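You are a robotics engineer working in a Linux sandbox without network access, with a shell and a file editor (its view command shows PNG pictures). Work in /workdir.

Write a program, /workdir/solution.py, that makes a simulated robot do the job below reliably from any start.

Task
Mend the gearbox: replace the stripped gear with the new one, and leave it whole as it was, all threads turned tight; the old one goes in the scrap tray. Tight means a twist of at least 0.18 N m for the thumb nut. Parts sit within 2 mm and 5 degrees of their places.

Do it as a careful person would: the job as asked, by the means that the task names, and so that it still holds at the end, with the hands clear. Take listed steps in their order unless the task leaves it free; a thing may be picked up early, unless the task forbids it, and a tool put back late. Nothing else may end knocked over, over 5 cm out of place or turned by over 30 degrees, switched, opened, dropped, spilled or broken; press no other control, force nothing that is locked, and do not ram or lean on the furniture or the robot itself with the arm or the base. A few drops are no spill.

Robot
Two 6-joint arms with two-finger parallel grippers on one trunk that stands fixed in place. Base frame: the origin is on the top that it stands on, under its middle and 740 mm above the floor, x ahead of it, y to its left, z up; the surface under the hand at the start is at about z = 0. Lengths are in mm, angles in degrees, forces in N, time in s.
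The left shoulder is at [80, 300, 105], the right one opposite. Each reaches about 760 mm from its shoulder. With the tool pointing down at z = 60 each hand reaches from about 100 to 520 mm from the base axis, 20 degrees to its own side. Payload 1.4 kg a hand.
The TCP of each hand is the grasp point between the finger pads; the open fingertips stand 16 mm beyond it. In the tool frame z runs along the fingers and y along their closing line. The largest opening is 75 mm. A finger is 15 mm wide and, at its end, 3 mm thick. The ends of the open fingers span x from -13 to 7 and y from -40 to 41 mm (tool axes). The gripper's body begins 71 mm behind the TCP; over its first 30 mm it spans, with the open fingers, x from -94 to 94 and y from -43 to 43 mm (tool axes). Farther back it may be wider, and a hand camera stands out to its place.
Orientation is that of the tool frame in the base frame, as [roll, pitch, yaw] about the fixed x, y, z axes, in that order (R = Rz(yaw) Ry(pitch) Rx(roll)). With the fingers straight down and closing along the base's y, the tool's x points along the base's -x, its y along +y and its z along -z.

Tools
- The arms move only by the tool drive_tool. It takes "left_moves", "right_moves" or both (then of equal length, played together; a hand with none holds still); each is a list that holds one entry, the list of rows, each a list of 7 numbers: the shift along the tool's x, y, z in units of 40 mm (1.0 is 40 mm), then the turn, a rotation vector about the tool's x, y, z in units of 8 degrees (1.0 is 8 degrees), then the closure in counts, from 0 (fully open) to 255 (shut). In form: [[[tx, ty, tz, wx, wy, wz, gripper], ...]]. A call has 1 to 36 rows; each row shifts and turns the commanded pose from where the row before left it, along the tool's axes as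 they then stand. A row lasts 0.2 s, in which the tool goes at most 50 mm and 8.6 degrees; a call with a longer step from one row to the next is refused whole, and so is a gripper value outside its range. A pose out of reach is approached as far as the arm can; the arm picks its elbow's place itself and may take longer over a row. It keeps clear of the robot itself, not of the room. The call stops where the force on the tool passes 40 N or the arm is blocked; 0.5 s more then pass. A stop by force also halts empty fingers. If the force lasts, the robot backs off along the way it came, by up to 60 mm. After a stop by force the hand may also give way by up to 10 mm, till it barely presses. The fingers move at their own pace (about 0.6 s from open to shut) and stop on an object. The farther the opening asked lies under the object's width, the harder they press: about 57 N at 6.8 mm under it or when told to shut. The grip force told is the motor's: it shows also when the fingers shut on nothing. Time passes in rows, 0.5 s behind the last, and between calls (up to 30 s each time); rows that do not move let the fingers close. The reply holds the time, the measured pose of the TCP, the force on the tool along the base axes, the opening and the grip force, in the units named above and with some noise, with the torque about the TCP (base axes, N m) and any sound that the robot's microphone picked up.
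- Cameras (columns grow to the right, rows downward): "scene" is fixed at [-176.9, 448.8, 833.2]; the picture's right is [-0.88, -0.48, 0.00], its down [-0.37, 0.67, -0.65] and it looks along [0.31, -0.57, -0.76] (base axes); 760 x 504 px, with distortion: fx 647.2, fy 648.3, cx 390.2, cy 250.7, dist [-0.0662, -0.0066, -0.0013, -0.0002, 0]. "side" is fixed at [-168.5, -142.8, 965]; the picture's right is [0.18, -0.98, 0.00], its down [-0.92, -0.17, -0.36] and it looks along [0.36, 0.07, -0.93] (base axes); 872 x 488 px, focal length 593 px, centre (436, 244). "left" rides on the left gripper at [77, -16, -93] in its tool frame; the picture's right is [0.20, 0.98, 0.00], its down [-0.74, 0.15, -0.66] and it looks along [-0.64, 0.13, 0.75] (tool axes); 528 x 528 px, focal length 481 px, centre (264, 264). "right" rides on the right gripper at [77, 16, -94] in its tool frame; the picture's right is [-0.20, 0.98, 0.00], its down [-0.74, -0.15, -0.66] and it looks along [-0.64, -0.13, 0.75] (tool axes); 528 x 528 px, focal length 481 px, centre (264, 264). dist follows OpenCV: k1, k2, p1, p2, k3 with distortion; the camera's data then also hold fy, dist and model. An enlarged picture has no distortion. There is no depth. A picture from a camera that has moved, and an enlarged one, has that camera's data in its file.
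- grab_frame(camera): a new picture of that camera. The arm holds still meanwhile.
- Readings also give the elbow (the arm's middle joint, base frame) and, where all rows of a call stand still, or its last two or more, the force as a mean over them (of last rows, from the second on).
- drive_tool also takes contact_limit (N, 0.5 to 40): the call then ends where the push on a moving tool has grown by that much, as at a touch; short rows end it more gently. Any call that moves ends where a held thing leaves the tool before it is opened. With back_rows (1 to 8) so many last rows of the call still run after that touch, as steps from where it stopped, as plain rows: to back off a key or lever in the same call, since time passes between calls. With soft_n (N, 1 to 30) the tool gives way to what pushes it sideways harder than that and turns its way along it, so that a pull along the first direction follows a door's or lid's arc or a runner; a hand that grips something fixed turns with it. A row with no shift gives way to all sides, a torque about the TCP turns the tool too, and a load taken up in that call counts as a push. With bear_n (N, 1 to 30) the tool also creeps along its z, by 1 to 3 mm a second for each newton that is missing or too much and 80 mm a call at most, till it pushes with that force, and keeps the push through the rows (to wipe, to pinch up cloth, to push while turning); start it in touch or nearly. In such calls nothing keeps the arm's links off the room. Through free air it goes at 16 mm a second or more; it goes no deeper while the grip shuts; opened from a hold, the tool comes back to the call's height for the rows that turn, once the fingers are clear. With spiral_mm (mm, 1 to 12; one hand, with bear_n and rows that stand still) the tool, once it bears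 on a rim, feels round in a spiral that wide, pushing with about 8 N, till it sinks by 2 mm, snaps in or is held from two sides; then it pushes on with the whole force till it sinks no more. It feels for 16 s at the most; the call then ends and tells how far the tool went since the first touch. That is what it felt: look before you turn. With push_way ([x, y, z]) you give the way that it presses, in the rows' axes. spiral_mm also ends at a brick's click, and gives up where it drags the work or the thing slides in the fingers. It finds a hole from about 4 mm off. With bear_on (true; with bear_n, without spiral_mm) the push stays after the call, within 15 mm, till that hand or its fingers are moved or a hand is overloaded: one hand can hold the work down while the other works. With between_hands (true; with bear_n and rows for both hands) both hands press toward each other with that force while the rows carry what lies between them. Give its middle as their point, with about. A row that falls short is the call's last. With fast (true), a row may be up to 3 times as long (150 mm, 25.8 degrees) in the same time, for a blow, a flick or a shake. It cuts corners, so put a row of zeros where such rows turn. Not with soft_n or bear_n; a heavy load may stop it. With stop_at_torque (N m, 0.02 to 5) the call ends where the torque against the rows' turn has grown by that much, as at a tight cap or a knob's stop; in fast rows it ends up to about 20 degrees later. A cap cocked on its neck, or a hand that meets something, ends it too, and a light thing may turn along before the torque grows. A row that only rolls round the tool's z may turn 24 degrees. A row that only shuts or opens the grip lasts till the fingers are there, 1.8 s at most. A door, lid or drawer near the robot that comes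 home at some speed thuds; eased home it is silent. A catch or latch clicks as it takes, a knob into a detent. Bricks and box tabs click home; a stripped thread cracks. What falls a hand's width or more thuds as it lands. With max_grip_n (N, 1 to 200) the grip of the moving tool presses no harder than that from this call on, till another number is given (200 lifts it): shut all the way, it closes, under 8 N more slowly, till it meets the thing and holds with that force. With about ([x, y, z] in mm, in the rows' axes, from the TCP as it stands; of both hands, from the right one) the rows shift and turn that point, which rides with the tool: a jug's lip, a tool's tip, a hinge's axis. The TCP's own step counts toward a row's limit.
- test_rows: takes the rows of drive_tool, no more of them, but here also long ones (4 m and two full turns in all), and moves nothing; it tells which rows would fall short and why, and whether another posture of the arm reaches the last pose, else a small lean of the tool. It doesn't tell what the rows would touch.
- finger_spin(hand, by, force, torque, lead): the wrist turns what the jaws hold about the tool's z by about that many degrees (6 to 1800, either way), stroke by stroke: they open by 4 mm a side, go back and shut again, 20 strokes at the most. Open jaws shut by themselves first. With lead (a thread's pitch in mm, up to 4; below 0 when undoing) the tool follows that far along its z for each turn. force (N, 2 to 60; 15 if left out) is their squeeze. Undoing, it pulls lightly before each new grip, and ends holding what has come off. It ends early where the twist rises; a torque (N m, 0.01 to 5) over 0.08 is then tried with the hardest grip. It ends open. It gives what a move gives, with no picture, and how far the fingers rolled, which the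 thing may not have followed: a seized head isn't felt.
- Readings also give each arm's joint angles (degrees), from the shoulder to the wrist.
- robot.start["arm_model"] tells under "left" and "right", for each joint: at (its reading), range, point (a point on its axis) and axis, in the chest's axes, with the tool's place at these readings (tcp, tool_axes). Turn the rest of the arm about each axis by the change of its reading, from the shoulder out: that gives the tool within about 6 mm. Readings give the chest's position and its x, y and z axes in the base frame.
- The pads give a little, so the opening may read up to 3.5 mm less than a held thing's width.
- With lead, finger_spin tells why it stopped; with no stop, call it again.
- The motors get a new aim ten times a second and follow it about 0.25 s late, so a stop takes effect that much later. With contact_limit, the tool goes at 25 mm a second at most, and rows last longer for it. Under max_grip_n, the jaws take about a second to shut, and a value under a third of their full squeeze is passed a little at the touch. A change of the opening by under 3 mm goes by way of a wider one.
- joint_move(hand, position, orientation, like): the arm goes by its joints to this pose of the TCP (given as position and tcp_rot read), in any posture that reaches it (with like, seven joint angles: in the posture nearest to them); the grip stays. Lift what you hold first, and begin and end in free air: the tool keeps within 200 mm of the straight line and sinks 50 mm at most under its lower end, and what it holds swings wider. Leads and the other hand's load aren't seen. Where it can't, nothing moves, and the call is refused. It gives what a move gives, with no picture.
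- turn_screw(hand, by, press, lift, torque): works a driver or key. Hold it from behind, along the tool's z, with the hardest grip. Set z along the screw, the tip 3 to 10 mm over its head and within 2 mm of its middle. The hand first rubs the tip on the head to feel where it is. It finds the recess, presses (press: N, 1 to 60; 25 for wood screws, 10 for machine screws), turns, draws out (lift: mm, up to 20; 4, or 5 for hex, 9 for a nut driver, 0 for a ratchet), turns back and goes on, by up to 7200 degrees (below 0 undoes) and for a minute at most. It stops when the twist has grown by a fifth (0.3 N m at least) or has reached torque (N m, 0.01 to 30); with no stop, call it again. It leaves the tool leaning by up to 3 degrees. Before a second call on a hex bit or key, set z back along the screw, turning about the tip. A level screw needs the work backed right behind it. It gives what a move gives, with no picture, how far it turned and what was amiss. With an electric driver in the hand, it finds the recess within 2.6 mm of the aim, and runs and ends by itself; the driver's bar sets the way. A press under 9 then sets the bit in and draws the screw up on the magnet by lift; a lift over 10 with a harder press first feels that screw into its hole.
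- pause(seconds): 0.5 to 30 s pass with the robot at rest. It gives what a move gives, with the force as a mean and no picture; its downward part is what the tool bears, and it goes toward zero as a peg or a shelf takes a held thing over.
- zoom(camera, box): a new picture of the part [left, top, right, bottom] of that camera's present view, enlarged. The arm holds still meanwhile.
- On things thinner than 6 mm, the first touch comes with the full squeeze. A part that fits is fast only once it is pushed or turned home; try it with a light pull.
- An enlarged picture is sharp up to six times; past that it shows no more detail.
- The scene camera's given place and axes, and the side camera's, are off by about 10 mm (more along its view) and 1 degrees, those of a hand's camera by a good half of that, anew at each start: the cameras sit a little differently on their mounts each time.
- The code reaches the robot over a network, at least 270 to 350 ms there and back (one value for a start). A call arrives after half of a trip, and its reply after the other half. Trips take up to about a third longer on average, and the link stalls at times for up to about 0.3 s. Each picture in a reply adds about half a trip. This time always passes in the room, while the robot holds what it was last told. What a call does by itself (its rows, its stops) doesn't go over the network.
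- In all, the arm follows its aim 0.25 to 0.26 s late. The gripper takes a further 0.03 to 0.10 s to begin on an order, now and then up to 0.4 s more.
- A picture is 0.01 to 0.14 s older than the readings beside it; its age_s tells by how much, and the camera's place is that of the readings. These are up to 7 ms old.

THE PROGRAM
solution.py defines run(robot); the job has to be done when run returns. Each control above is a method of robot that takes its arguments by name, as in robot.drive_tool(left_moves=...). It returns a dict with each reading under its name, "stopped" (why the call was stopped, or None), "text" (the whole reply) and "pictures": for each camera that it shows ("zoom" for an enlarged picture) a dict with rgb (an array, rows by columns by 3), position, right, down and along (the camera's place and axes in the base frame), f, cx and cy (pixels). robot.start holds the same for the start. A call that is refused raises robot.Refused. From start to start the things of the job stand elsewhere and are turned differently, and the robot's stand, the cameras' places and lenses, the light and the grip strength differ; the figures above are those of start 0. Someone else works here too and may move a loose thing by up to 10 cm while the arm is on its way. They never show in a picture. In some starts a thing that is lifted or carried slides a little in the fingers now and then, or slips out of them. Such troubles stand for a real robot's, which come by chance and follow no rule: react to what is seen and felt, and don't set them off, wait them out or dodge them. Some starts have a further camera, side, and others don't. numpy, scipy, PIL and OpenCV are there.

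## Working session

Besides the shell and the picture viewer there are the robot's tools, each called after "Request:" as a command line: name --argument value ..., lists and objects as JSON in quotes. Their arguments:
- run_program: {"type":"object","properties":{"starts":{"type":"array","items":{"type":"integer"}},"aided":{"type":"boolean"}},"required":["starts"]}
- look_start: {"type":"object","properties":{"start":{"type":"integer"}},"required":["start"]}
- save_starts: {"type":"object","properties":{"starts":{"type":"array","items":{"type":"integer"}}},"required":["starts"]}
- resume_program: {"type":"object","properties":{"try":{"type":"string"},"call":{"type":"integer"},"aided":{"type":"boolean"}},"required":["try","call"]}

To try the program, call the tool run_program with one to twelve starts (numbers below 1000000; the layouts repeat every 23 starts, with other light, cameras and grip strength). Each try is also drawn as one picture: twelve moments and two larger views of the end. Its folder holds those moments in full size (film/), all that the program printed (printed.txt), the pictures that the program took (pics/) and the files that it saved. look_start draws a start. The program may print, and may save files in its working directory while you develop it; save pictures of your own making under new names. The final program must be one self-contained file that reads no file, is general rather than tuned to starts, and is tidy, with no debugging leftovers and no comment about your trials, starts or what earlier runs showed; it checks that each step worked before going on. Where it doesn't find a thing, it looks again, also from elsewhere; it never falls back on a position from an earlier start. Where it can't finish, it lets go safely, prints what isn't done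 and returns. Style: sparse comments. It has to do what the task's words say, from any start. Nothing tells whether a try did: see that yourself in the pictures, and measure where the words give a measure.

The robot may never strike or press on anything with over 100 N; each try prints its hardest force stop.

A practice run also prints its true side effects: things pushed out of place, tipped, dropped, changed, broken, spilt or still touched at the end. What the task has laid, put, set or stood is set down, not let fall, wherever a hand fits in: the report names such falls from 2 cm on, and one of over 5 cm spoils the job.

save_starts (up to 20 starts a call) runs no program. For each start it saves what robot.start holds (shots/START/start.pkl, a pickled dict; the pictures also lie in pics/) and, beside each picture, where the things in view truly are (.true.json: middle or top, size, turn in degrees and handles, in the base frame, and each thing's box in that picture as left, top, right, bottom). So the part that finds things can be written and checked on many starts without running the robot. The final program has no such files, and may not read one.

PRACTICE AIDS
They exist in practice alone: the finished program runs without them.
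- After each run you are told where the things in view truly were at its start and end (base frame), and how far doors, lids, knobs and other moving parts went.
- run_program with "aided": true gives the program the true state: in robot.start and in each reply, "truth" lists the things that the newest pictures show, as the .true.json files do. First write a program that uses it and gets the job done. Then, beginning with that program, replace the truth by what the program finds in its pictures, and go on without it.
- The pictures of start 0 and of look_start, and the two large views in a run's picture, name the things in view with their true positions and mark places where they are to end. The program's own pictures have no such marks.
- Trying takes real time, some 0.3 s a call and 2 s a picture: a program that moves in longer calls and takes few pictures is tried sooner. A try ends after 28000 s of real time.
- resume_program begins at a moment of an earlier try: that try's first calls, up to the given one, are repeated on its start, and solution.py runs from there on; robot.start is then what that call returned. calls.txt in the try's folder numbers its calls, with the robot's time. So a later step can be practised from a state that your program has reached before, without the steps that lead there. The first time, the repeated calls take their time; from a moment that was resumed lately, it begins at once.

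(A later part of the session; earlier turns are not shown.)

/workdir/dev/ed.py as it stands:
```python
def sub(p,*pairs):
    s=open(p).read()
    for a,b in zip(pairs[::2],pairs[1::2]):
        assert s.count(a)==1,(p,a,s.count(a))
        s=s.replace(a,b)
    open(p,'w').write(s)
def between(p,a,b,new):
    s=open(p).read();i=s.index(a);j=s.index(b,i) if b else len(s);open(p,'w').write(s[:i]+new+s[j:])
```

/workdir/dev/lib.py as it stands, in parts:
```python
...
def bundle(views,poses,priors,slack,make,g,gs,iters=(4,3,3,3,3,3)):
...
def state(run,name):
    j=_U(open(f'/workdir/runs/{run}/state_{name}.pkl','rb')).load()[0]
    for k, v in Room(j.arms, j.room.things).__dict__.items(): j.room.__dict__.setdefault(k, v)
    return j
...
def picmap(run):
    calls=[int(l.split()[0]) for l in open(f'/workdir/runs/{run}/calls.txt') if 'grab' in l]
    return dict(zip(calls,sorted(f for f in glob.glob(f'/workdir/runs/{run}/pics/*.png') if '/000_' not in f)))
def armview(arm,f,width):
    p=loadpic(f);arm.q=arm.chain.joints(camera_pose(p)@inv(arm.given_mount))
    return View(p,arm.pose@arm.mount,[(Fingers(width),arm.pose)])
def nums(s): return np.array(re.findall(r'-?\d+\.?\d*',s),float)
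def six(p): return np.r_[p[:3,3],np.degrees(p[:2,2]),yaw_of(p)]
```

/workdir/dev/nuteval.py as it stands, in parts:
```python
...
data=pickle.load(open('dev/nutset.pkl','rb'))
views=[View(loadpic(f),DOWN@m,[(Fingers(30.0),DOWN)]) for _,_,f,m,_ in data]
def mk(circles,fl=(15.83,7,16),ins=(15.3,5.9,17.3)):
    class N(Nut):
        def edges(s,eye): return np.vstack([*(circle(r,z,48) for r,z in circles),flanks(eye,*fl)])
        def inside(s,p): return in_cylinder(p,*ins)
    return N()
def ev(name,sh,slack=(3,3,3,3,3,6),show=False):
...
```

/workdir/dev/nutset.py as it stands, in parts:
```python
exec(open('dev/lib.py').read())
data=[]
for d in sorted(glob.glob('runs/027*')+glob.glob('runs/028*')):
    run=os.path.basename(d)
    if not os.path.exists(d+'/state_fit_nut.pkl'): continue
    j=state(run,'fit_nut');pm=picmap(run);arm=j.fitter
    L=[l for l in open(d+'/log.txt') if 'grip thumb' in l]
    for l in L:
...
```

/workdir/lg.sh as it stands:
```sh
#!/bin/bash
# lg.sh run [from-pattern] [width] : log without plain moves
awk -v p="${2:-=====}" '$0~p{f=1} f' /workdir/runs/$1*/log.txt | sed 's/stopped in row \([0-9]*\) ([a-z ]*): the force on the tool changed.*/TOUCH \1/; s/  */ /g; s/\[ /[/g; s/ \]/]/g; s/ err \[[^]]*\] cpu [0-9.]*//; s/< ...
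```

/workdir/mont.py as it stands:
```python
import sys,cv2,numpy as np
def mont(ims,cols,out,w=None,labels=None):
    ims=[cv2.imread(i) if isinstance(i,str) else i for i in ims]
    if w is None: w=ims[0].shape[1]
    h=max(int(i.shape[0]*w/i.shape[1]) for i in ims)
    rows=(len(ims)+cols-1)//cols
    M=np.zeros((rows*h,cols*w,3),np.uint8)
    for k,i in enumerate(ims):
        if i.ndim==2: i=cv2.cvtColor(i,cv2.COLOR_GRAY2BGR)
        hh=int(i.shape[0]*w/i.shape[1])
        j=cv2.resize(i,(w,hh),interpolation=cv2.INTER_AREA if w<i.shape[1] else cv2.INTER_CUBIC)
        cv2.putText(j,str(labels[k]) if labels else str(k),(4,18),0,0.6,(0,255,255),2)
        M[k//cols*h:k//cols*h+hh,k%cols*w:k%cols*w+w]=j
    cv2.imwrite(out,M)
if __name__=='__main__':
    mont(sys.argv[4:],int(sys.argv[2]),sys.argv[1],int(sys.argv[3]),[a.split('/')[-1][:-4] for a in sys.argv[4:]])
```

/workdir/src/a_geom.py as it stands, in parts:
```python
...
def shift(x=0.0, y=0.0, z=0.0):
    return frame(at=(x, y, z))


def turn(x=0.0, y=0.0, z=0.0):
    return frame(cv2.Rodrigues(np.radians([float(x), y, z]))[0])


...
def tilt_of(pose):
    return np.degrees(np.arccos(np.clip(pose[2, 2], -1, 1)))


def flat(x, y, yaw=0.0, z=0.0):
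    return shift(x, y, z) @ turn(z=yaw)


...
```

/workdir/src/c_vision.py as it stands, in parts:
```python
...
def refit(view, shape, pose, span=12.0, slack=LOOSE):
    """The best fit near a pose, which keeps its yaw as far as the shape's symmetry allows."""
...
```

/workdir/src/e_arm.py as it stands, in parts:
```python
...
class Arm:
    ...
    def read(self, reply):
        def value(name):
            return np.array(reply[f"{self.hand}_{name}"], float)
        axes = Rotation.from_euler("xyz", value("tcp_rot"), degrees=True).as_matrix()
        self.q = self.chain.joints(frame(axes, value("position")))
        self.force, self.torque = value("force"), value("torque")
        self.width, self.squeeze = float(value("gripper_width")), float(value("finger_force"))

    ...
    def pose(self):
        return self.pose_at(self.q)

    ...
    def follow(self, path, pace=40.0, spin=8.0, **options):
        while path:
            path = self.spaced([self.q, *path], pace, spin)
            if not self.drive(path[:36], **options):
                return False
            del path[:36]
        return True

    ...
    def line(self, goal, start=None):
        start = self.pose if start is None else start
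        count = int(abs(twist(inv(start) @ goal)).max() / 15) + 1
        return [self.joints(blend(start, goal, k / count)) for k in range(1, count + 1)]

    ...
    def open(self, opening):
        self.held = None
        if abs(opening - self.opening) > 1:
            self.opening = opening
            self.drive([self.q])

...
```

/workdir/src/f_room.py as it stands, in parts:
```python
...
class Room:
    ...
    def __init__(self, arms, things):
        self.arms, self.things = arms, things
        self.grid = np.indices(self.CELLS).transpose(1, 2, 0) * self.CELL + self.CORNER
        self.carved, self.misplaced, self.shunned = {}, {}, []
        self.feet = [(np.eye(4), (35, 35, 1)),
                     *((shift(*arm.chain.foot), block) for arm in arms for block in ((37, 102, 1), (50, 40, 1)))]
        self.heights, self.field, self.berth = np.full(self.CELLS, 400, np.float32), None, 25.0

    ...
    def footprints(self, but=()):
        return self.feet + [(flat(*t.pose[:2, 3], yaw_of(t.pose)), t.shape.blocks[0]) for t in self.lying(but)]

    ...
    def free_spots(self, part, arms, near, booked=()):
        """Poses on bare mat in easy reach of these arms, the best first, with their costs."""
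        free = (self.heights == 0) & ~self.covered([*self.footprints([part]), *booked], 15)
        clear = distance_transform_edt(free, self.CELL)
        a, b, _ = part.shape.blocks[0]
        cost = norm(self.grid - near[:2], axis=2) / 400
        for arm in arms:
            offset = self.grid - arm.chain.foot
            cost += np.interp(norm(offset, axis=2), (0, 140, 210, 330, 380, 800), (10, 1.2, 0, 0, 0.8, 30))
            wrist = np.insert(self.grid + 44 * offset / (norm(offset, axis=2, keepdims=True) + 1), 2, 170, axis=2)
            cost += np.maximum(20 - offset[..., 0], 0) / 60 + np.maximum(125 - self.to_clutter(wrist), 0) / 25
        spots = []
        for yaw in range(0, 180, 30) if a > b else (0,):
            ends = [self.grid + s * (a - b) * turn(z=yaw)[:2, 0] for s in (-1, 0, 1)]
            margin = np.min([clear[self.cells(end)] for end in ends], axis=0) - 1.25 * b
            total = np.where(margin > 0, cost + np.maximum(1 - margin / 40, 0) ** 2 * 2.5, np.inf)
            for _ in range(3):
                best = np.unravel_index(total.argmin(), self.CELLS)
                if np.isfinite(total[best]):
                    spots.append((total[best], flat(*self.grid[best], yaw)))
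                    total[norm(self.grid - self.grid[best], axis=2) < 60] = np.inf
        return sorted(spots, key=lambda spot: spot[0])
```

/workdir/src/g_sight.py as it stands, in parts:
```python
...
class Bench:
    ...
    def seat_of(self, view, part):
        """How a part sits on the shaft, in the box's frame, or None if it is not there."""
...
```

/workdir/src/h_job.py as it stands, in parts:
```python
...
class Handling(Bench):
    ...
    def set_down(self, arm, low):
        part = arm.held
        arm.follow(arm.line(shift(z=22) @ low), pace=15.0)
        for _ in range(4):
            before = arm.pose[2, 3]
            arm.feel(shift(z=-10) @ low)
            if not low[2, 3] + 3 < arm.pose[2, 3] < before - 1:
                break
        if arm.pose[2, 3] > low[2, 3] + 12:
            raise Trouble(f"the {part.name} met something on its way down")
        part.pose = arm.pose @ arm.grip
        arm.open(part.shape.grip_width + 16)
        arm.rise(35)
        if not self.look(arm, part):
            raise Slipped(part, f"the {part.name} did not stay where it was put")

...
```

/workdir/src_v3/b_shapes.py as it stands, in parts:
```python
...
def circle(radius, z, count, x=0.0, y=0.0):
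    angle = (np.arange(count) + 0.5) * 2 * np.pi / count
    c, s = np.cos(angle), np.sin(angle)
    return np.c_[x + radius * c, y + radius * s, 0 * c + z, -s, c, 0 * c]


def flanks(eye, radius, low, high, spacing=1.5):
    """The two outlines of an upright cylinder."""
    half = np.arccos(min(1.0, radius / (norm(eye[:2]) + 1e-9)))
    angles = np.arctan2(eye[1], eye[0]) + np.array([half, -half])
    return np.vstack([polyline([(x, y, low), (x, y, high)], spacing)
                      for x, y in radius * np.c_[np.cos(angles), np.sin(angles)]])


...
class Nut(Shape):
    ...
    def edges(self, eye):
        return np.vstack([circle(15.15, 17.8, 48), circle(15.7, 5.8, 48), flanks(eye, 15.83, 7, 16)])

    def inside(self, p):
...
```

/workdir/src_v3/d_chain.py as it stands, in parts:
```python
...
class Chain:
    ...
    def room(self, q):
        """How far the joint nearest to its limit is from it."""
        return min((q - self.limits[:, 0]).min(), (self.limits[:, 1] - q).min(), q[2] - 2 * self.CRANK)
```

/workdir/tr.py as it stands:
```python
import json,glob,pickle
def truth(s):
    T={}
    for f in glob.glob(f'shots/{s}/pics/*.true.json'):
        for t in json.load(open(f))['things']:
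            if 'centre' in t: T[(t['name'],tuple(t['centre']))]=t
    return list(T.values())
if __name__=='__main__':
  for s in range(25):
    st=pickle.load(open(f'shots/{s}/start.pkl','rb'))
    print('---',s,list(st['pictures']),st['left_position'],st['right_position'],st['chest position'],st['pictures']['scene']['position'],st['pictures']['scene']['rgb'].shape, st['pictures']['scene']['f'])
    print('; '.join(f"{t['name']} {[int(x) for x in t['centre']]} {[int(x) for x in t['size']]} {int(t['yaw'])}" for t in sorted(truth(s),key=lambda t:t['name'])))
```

View /tmp/o.png

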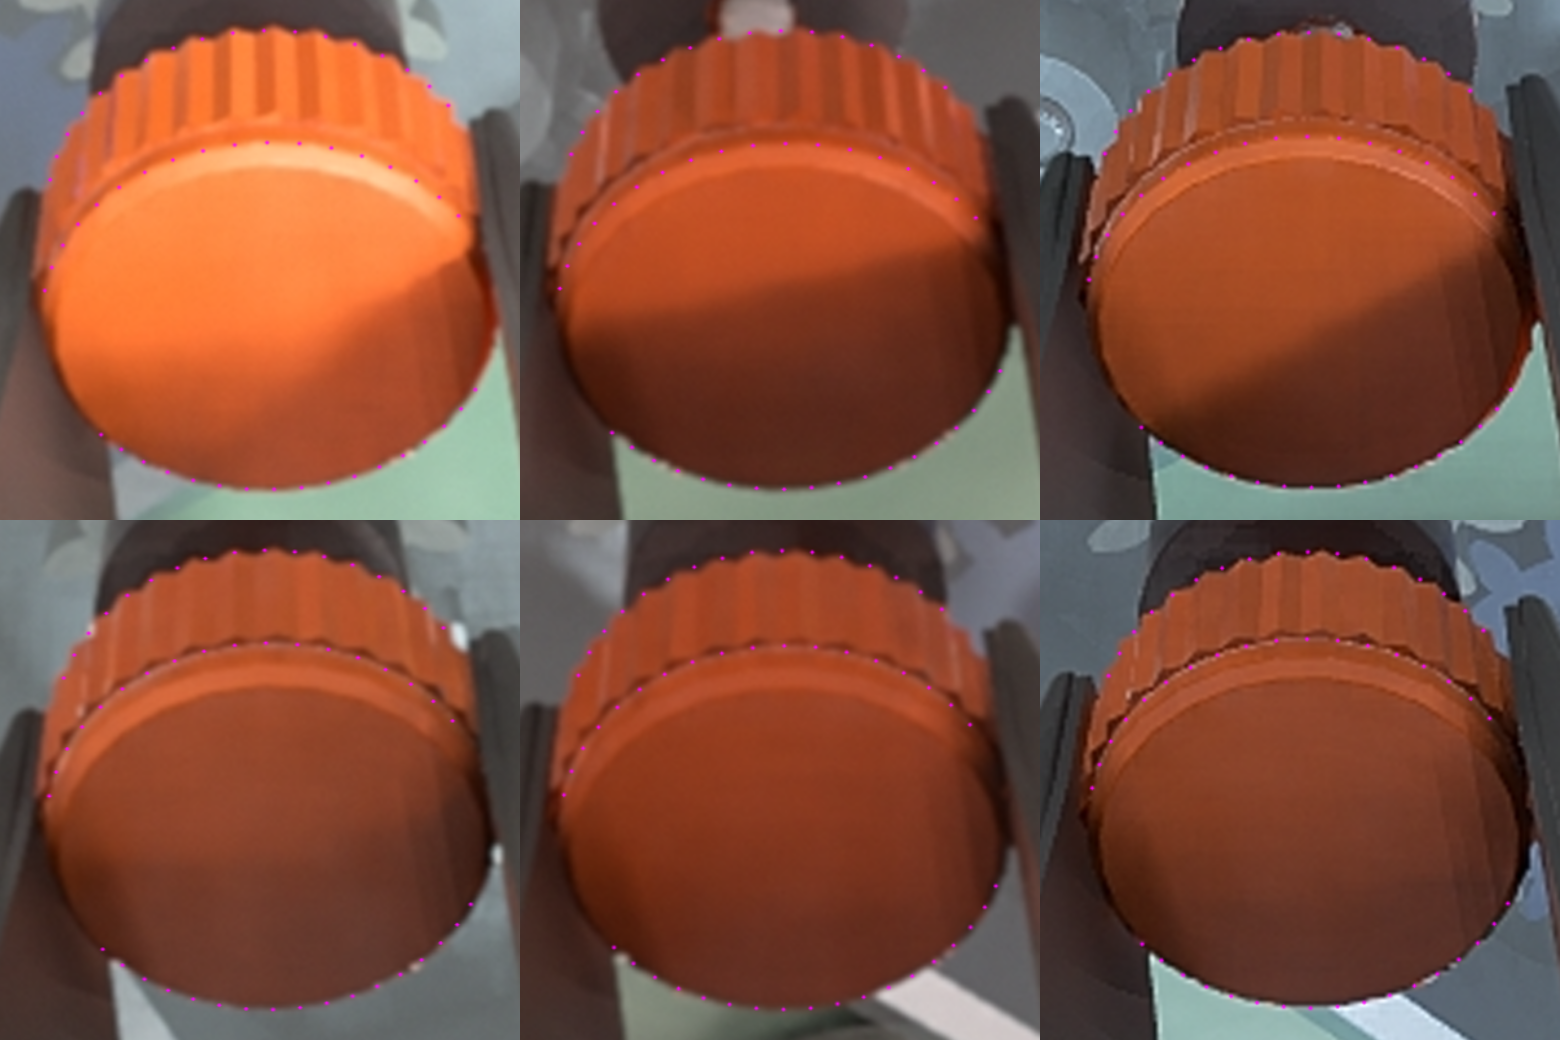

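```bash
cd /workdir && cat > /tmp/v.py <<'EOF'
__name__='x'
exec(open('dev/nuteval.py').read())
good=[i for i,d in enumerate(data) if abs(d[4][3])<1.3][::2]
V=[views[i] for i in good];P=[shift(*data[i][4][:3])@turn(x=-data[i][4][4],y=data[i][4][3]) for i in good]
make=lambda g,i: mk([(15.15,17.8),(15.7,5.8),(g[0],g[1]),(g[2],g[3])],ins=(14.9,5.9,17.3))
g,sd,sc=bundle(V,list(P),P,(.1,.1,.1,.1,.1,.1),make,[14.2,18.7,15.3,15.9],0.5,iters=(3,3,2,2,2))
print(g,sd,sc.mean())
for ins in [(15.3,5.9,17.3),(14.9,5.9,17.3)]:
  ev('B',mk([(15.15,17.8),(15.7,5.8),(g[0],g[1]),(g[2],g[3])],ins=ins))
  ev('C',mk([(15.15,17.8),(15.7,5.8),(g[2],g[3])],ins=ins))
ev('B stiff',make(g,0),(3,3,3,1.5,1.5,6),True)
EOF
python3 /tmp/v.py
```

```text
[14.22 18.88 15.58 16.81] [0.01 0.02 0.01 0.02] 0.7286398716535452
B 131 mean [  0.07  -0.15 -19.94  -0.05   0.38   0.79] std [0.87 0.25 0.73 0.84 0.85 0.02] n>2.5 2 min s 0.74
C 131 mean [  0.26  -0.24 -19.99  -0.69   0.67   0.78] std [1.08 0.34 0.79 1.58 1.2  0.02] n>2.5 17 min s 0.72
B 131 mean [  0.09  -0.15 -19.93  -0.08   0.39   0.79] std [0.87 0.25 0.73 0.83 0.85 0.02] n>2.5 1 min s 0.73
C 131 mean [  0.25  -0.24 -19.97  -0.72   0.67   0.78] std [1.09 0.33 0.79 1.59 1.19 0.02] n>2.5 19 min s 0.72
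028_start248 310 [  1.51  -0.35 -18.27  -2.15   1.31   0.82  -6.3 ]
028_start248 314 [  1.58  -0.41 -18.38  -2.1    1.47   0.81  -6.7 ]
028_start248 320 [  1.62  -0.34 -18.36  -2.09   1.19   0.8   -2.1 ]
028_start248 324 [  1.61  -0.33 -18.33  -2.24   1.02   0.82  -6.4 ]
028_start248 327 [  1.88  -0.42 -18.61  -2.43   1.21   0.81  -6.9 ]
028_start248 333 [  1.63  -0.31 -18.34  -2.13   1.07   0.8   -2.2 ]
028_start248 336 [  1.87  -0.36 -18.57  -2.48   0.94   0.82  -6.6 ]
028_start248 340 [  1.85  -0.38 -18.57  -2.38   1.12   0.81  -7.  ]
028_start248 347 [  1.77  -0.29 -18.46  -2.21   0.89   0.79  -2.2 ]
028_start248 351 [  1.81  -0.3  -18.55  -2.19   0.81   0.81  -1.7 ]
028_start248 355 [  1.88  -0.36 -18.59  -2.38   0.9    0.81  -6.6 ]
B stiff 131 mean [  0.09  -0.15 -19.93  -0.08   0.39   0.79] std [0.87 0.25 0.74 0.82 0.84 0.02] n>2.5 2 min s 0.73
```

```bash
cd /workdir && cat > /tmp/v.py <<'EOF'
exec(open('dev/lib.py').read())
class N(Nut):
    def edges(s,eye): return np.vstack([*(circle(r,z,48) for r,z in [(15.15,17.8),(15.7,5.8),(14.22,18.88),(15.58,16.81)]),flanks(eye,15.83,7,16)])
R=[];S=[]
for d in sorted(glob.glob('runs/027*')+glob.glob('runs/028*')):
    run=os.path.basename(d)
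    if not os.path.exists(d+'/state_fit_nut.pkl'): continue
    j=state(run,'fit_nut');pm=picmap(run);arm=j.fitter;last=None
    for l in open(d+'/log.txt'):
        if ' look ' in l and 'NOT' not in l and ('thumb' in l or 'gearbox' in l):
            n=nums(l);c=int(n[0])
            if c not in pm or arm.hand not in pm[c]: last=None;continue
            g=n[2:8];arm.errors[:9]=n[9:18];pose=shift(*g[:3])@turn(x=-g[4],y=g[3])@turn(z=g[5]);last=(c,pose)
            if 'thumb' in l:
                v=armview(arm,pm[c],50);a=refit(v,Nut(),pose);b=refit(v,N(),pose);m=shift(z=14)
                R.append(np.r_[six(b[0]@m)[:5]-six(a[0]@m)[:5],a[1],b[1],tilt_of(a[0]),tilt_of(b[0])])
        if 'seat thumb' in l and last and last[0]%3==0:
            out=[]
            for sh in (Nut(),N()):
                v=armview(arm,pm[last[0]],48);j.box.pose=last[1];j.nut.shape=sh;j.mounted={}
                s=j.seat_of(v,j.nut);out.append(np.nan if s is None else s[2,3])
            S.append(out)
R=np.array(R);S=np.array(S)
print(len(R),R.mean(0),R.std(0),R.min(0),R.max(0),sep='\n');D=S[:,1]-S[:,0];print(len(S),np.nanmean(D),np.nanstd(D),np.nanmin(D),np.nanmax(D),np.isnan(S).sum(0));print(S[S[:,0]<84.8].mean(0),S[S[:,0]<84.8].std(0))
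EOF
python3 /tmp/v.py
```

```text
72
[-0.03  0.03  0.07 -0.19  0.06  0.8   0.8   0.94  0.84]
[0.06 0.07 0.13 0.32 0.52 0.02 0.03 0.47 0.53]
[-0.19 -0.12 -0.22 -1.43 -0.74  0.76  0.72  0.19  0.18]
[0.08 0.41 0.49 0.59 4.01 0.85 0.85 2.37 3.72]
111 0.046899305625578286 0.07165788732705662 -0.13716144710335243 0.2141499413669692 [0 0]
[83.96 84.01] [0.53 0.53]
```

```bash
cd /workdir && cp -r src src_v4 && cat > /tmp/e.py <<'EOF'
exec(open('dev/ed.py').read())
sub('src/b_shapes.py','''        return np.vstack([circle(15.15, 17.8, 48), circle(15.7, 5.8, 48), flanks(eye, 15.83, 7, 16)])
''','''        rims = ((15.7, 5.8), (15.58, 16.8), (15.15, 17.8), (14.22, 18.9))
        return np.vstack([*(circle(radius, z, 48) for radius, z in rims), flanks(eye, 15.83, 7, 16)])
''')
EOF
python3 /tmp/e.py; ./lg.sh 028_start235 "^.2[12][0-9] " 220 | head -50
```

```text
[210 300] r shut<grip_nut<regrip<unscrew 2 p [295.2 -460.6 111.7] F [2.2 -0.8 0.8] Tz -0.04 w 30.7 57.7
[211 301] r turn_nut<unscrew<remove_nut<attempt 4 fast=True p [298.4 -453.3 110.3] F [1.5 -1.4 0.3] Tz -0.02 w 30.7 57.0
[212 303] r feel<comes_off<unscrew 6 contact_limit=5.0 p [298.5 -453. 117.6] F [-0.9 0.9 -0.1] Tz -0.03 w 30.7 57.0
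[213 304] r feel<draw_up<unscrew 1 contact_limit=9.0 p [300.1 -454.4 120.9] F [0.7 -0.5 -0.5] Tz -0.02 w 30.7 57.2
[214 304] grip thumb nut [-0.3 -0.3 -21.6 0.5 0.7 42.5]
[214 304] spots (0.4, 150.0, -530.0) (0.4, 130.0, -530.0) (0.5, 150.0, -560.0)
[214 304] spots (1.3, 110.0, 20.0) (1.4, 210.0, -220.0) (1.6, 30.0, -510.0)
[214 304] ranked r 37 [1.8 1.8 1.9 1.9] [-96. -3. 120. 59. 91. -7.] cpu 0.0
[215 304] route z 117 112 82 76 71 66 85 79 73 67 worst 0.0 cpu 0.2
[217 309] r travel<approach<go 12 p [29.8 -521.5 64.5] F [0.4 -0.9 -0.2] Tz 0.01 w 30.7 57.3
[218 310] r set_down<lay_aside<put_aside 2 p [28.6 -521.1 43.5] F [-0.1 0.4 0.9] Tz -0.01 w 30.7 57.8
[219 312] r feel<set_down<lay_aside 11 contact_limit=4.0 p [27.9 -520. 34.1] F [-0.4 0.2 -0.2] Tz 0.0 w 29.8 53.8 TOUCH 6
[220 314] r feel<set_down<lay_aside 8 contact_limit=4.0 p [27.8 -519.8 33.9] F [0.9 -0.3 0.] Tz 0.02 w 29.8 53.5 TOUCH 2
[220 314] TROUBLE Trouble the thumb nut met something on its way down set_down<lay_aside<put_aside<remove_nut<attempt
[221 315] r rise<back_off<attempt 3 p [27.6 -520.5 58.7] F [1. 0.3 -0.3] Tz -0.01 w 29.8 52.9
[221 315] spots (0.4, 150.0, -530.0) (0.4, 130.0, -530.0) (0.5, 150.0, -560.0)
[221 315] spots (1.3, 110.0, 20.0) (1.4, 210.0, -220.0) (1.6, 30.0, -510.0)
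[221 315] ranked r 37 [1.8 1.9 1.9 2.] [-92. -4. 121. 59. 91. -24.] cpu 0.0
[222 315] route z 63 67 worst 0.0 cpu 0.0
[224 318] r travel<approach<go 3 p [30. -519.6 67.2] F [0.9 0.9 -0.5] Tz 0.0 w 29.8 53.5
[225 319] r set_down<lay_aside<put_aside 2 p [29.5 -518.4 44.7] F [-0.2 -0.4 0.3] Tz -0.03 w 29.8 53.4
[226 321] r feel<set_down<lay_aside 11 contact_limit=4.0 p [29. -517.7 34.3] F [0. 0.2 0.4] Tz 0.02 w 29.8 53.5 TOUCH 6
[227 322] r feel<set_down<lay_aside 8 contact_limit=4.0 p [29.2 -517.5 34.2] F [-0.8 0.3 -0.1] Tz 0.0 w 29.8 54.1 TOUCH 2
[227 322] TROUBLE Trouble the thumb nut met something on its way down set_down<lay_aside<put_aside<remove_nut<attempt
[228 324] r rise<back_off<attempt 3 p [28.6 -518.9 59.3] F [0.4 0.2 0.] Tz -0.05 w 29.8 53.6
[228 324] spots (0.4, 150.0, -530.0) (0.4, 130.0, -530.0) (0.5, 150.0, -560.0)
[228 324] spots (1.3, 110.0, 20.0) (1.4, 210.0, -220.0) (1.6, 30.0, -510.0)
[228 324] ranked r 37 [1.9 1.9 2. 2.] [-99. -3. 120. 59. 91. 9.] cpu 0.1
[229 324] route z 62 64 67 worst 0.0 cpu 0.0
[231 326] r travel<approach<go 5 p [28.1 -522.2 66.9] F [0.8 0.6 -0.7] Tz 0.0 w 29.8 53.9
[232 328] r set_down<lay_aside<put_aside 2 p [28.7 -522.4 43.1] F [-0.2 -0.4 0.7] Tz -0.02 w 29.8 53.3
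[233 330] r feel<set_down<lay_aside 11 contact_limit=4.0 p [29.1 -521.6 33.7] F [-0.5 -0.5 -0.3] Tz -0.01 w 29.8 53.7 TOUCH 6
[234 331] r feel<set_down<lay_aside 8 contact_limit=4.0 p [29. -521.6 33.7] F [-1.2 0.4 0.8] Tz -0.01 w 29.8 53.8 TOUCH 2
[234 331] TROUBLE Trouble the thumb nut met something on its way down set_down<lay_aside<put_aside<remove_nut<attempt
[235 332] r rise<back_off<attempt 3 p [28.8 -520.8 58.7] F [-0.9 0. -1.] Tz -0.01 w 29.8 53.4
[235 332] spots (0.4, 150.0, -530.0) (0.4, 130.0, -530.0) (0.5, 150.0, -560.0)
[235 332] spots (1.3, 110.0, 20.0) (1.4, 210.0, -220.0) (1.6, 30.0, -510.0)
[235 332] ranked r 37 [1.9 2. 2. 2.1] [-90. -6. 123. 60. 91. -41.] cpu 0.1
[236 332] route z 86 87 89 90 67 worst 0.0 cpu 0.1
[238 336] r travel<approach<go 8 p [28.7 -518. 67.5] F [-0.9 0. -0.1] Tz 0.0 w 29.8 53.6
[239 337] r set_down<lay_aside<put_aside 2 p [28.9 -517.4 44.8] F [-0.1 -0.3 0.] Tz -0.01 w 29.8 53.9
[240 339] r feel<set_down<lay_aside 11 contact_limit=4.0 p [28.3 -518.4 34.9] F [-0.6 -0.2 1.] Tz 0.02 w 29.8 54.0 TOUCH 5
[241 340] r feel<set_down<lay_aside 8 contact_limit=4.0 p [28.6 -518.5 34.9] F [0.2 1.2 -0.8] Tz -0.01 w 29.8 53.8 TOUCH 2
[241 340] TROUBLE Trouble the thumb nut met something on its way down set_down<lay_aside<put_aside<remove_nut<attempt
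[242 342] r rise<back_off<attempt 3 p [30.1 -516.5 60.1] F [0.3 -0.4 -0.7] Tz 0.01 w 29.8 53.7
[242 342] spots (0.4, 150.0, -530.0) (0.4, 130.0, -530.0) (0.5, 150.0, -560.0)
[242 342] spots (1.3, 110.0, 20.0) (1.4, 210.0, -220.0) (1.6, 30.0, -510.0)
[242 342] ranked r 37 [2. 2. 2.1 2.2] [-87. -8. 125. 60. 91. -59.] cpu 0.1
[243 342] route z 63 67 worst 0.0 cpu 0.0
[245 344] r travel<approach<go 3 p [28. -518.5 67.8] F [0.4 -1.4 -1.] Tz -0.04 w 29.8 54.2
```

```bash
cd /workdir && cat > /tmp/e.py <<'EOF'
exec(open('dev/ed.py').read())
sub('src/h_job.py','''        arm.follow(arm.line(shift(z=22) @ low), pace=15.0)
''','''        arm.follow(arm.line(shift(z=26) @ low), pace=15.0)
''','''        if arm.pose[2, 3] > low[2, 3] + 12:
''','''        if arm.pose[2, 3] > low[2, 3] + 18:
            self.room.barred.append((flat(*low[:2, 3]), (20, 20, 1)))
''')
sub('src/f_room.py','''        self.carved, self.misplaced, self.shunned = {}, {}, []
''','''        self.carved, self.misplaced, self.shunned, self.barred = {}, {}, [], []
''','''[*self.footprints([part]), *booked]''','''[*self.footprints([part]), *self.barred, *booked]''')
EOF
python3 /tmp/e.py; OVER=0 ./build.sh
```

```text
(no output)
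```

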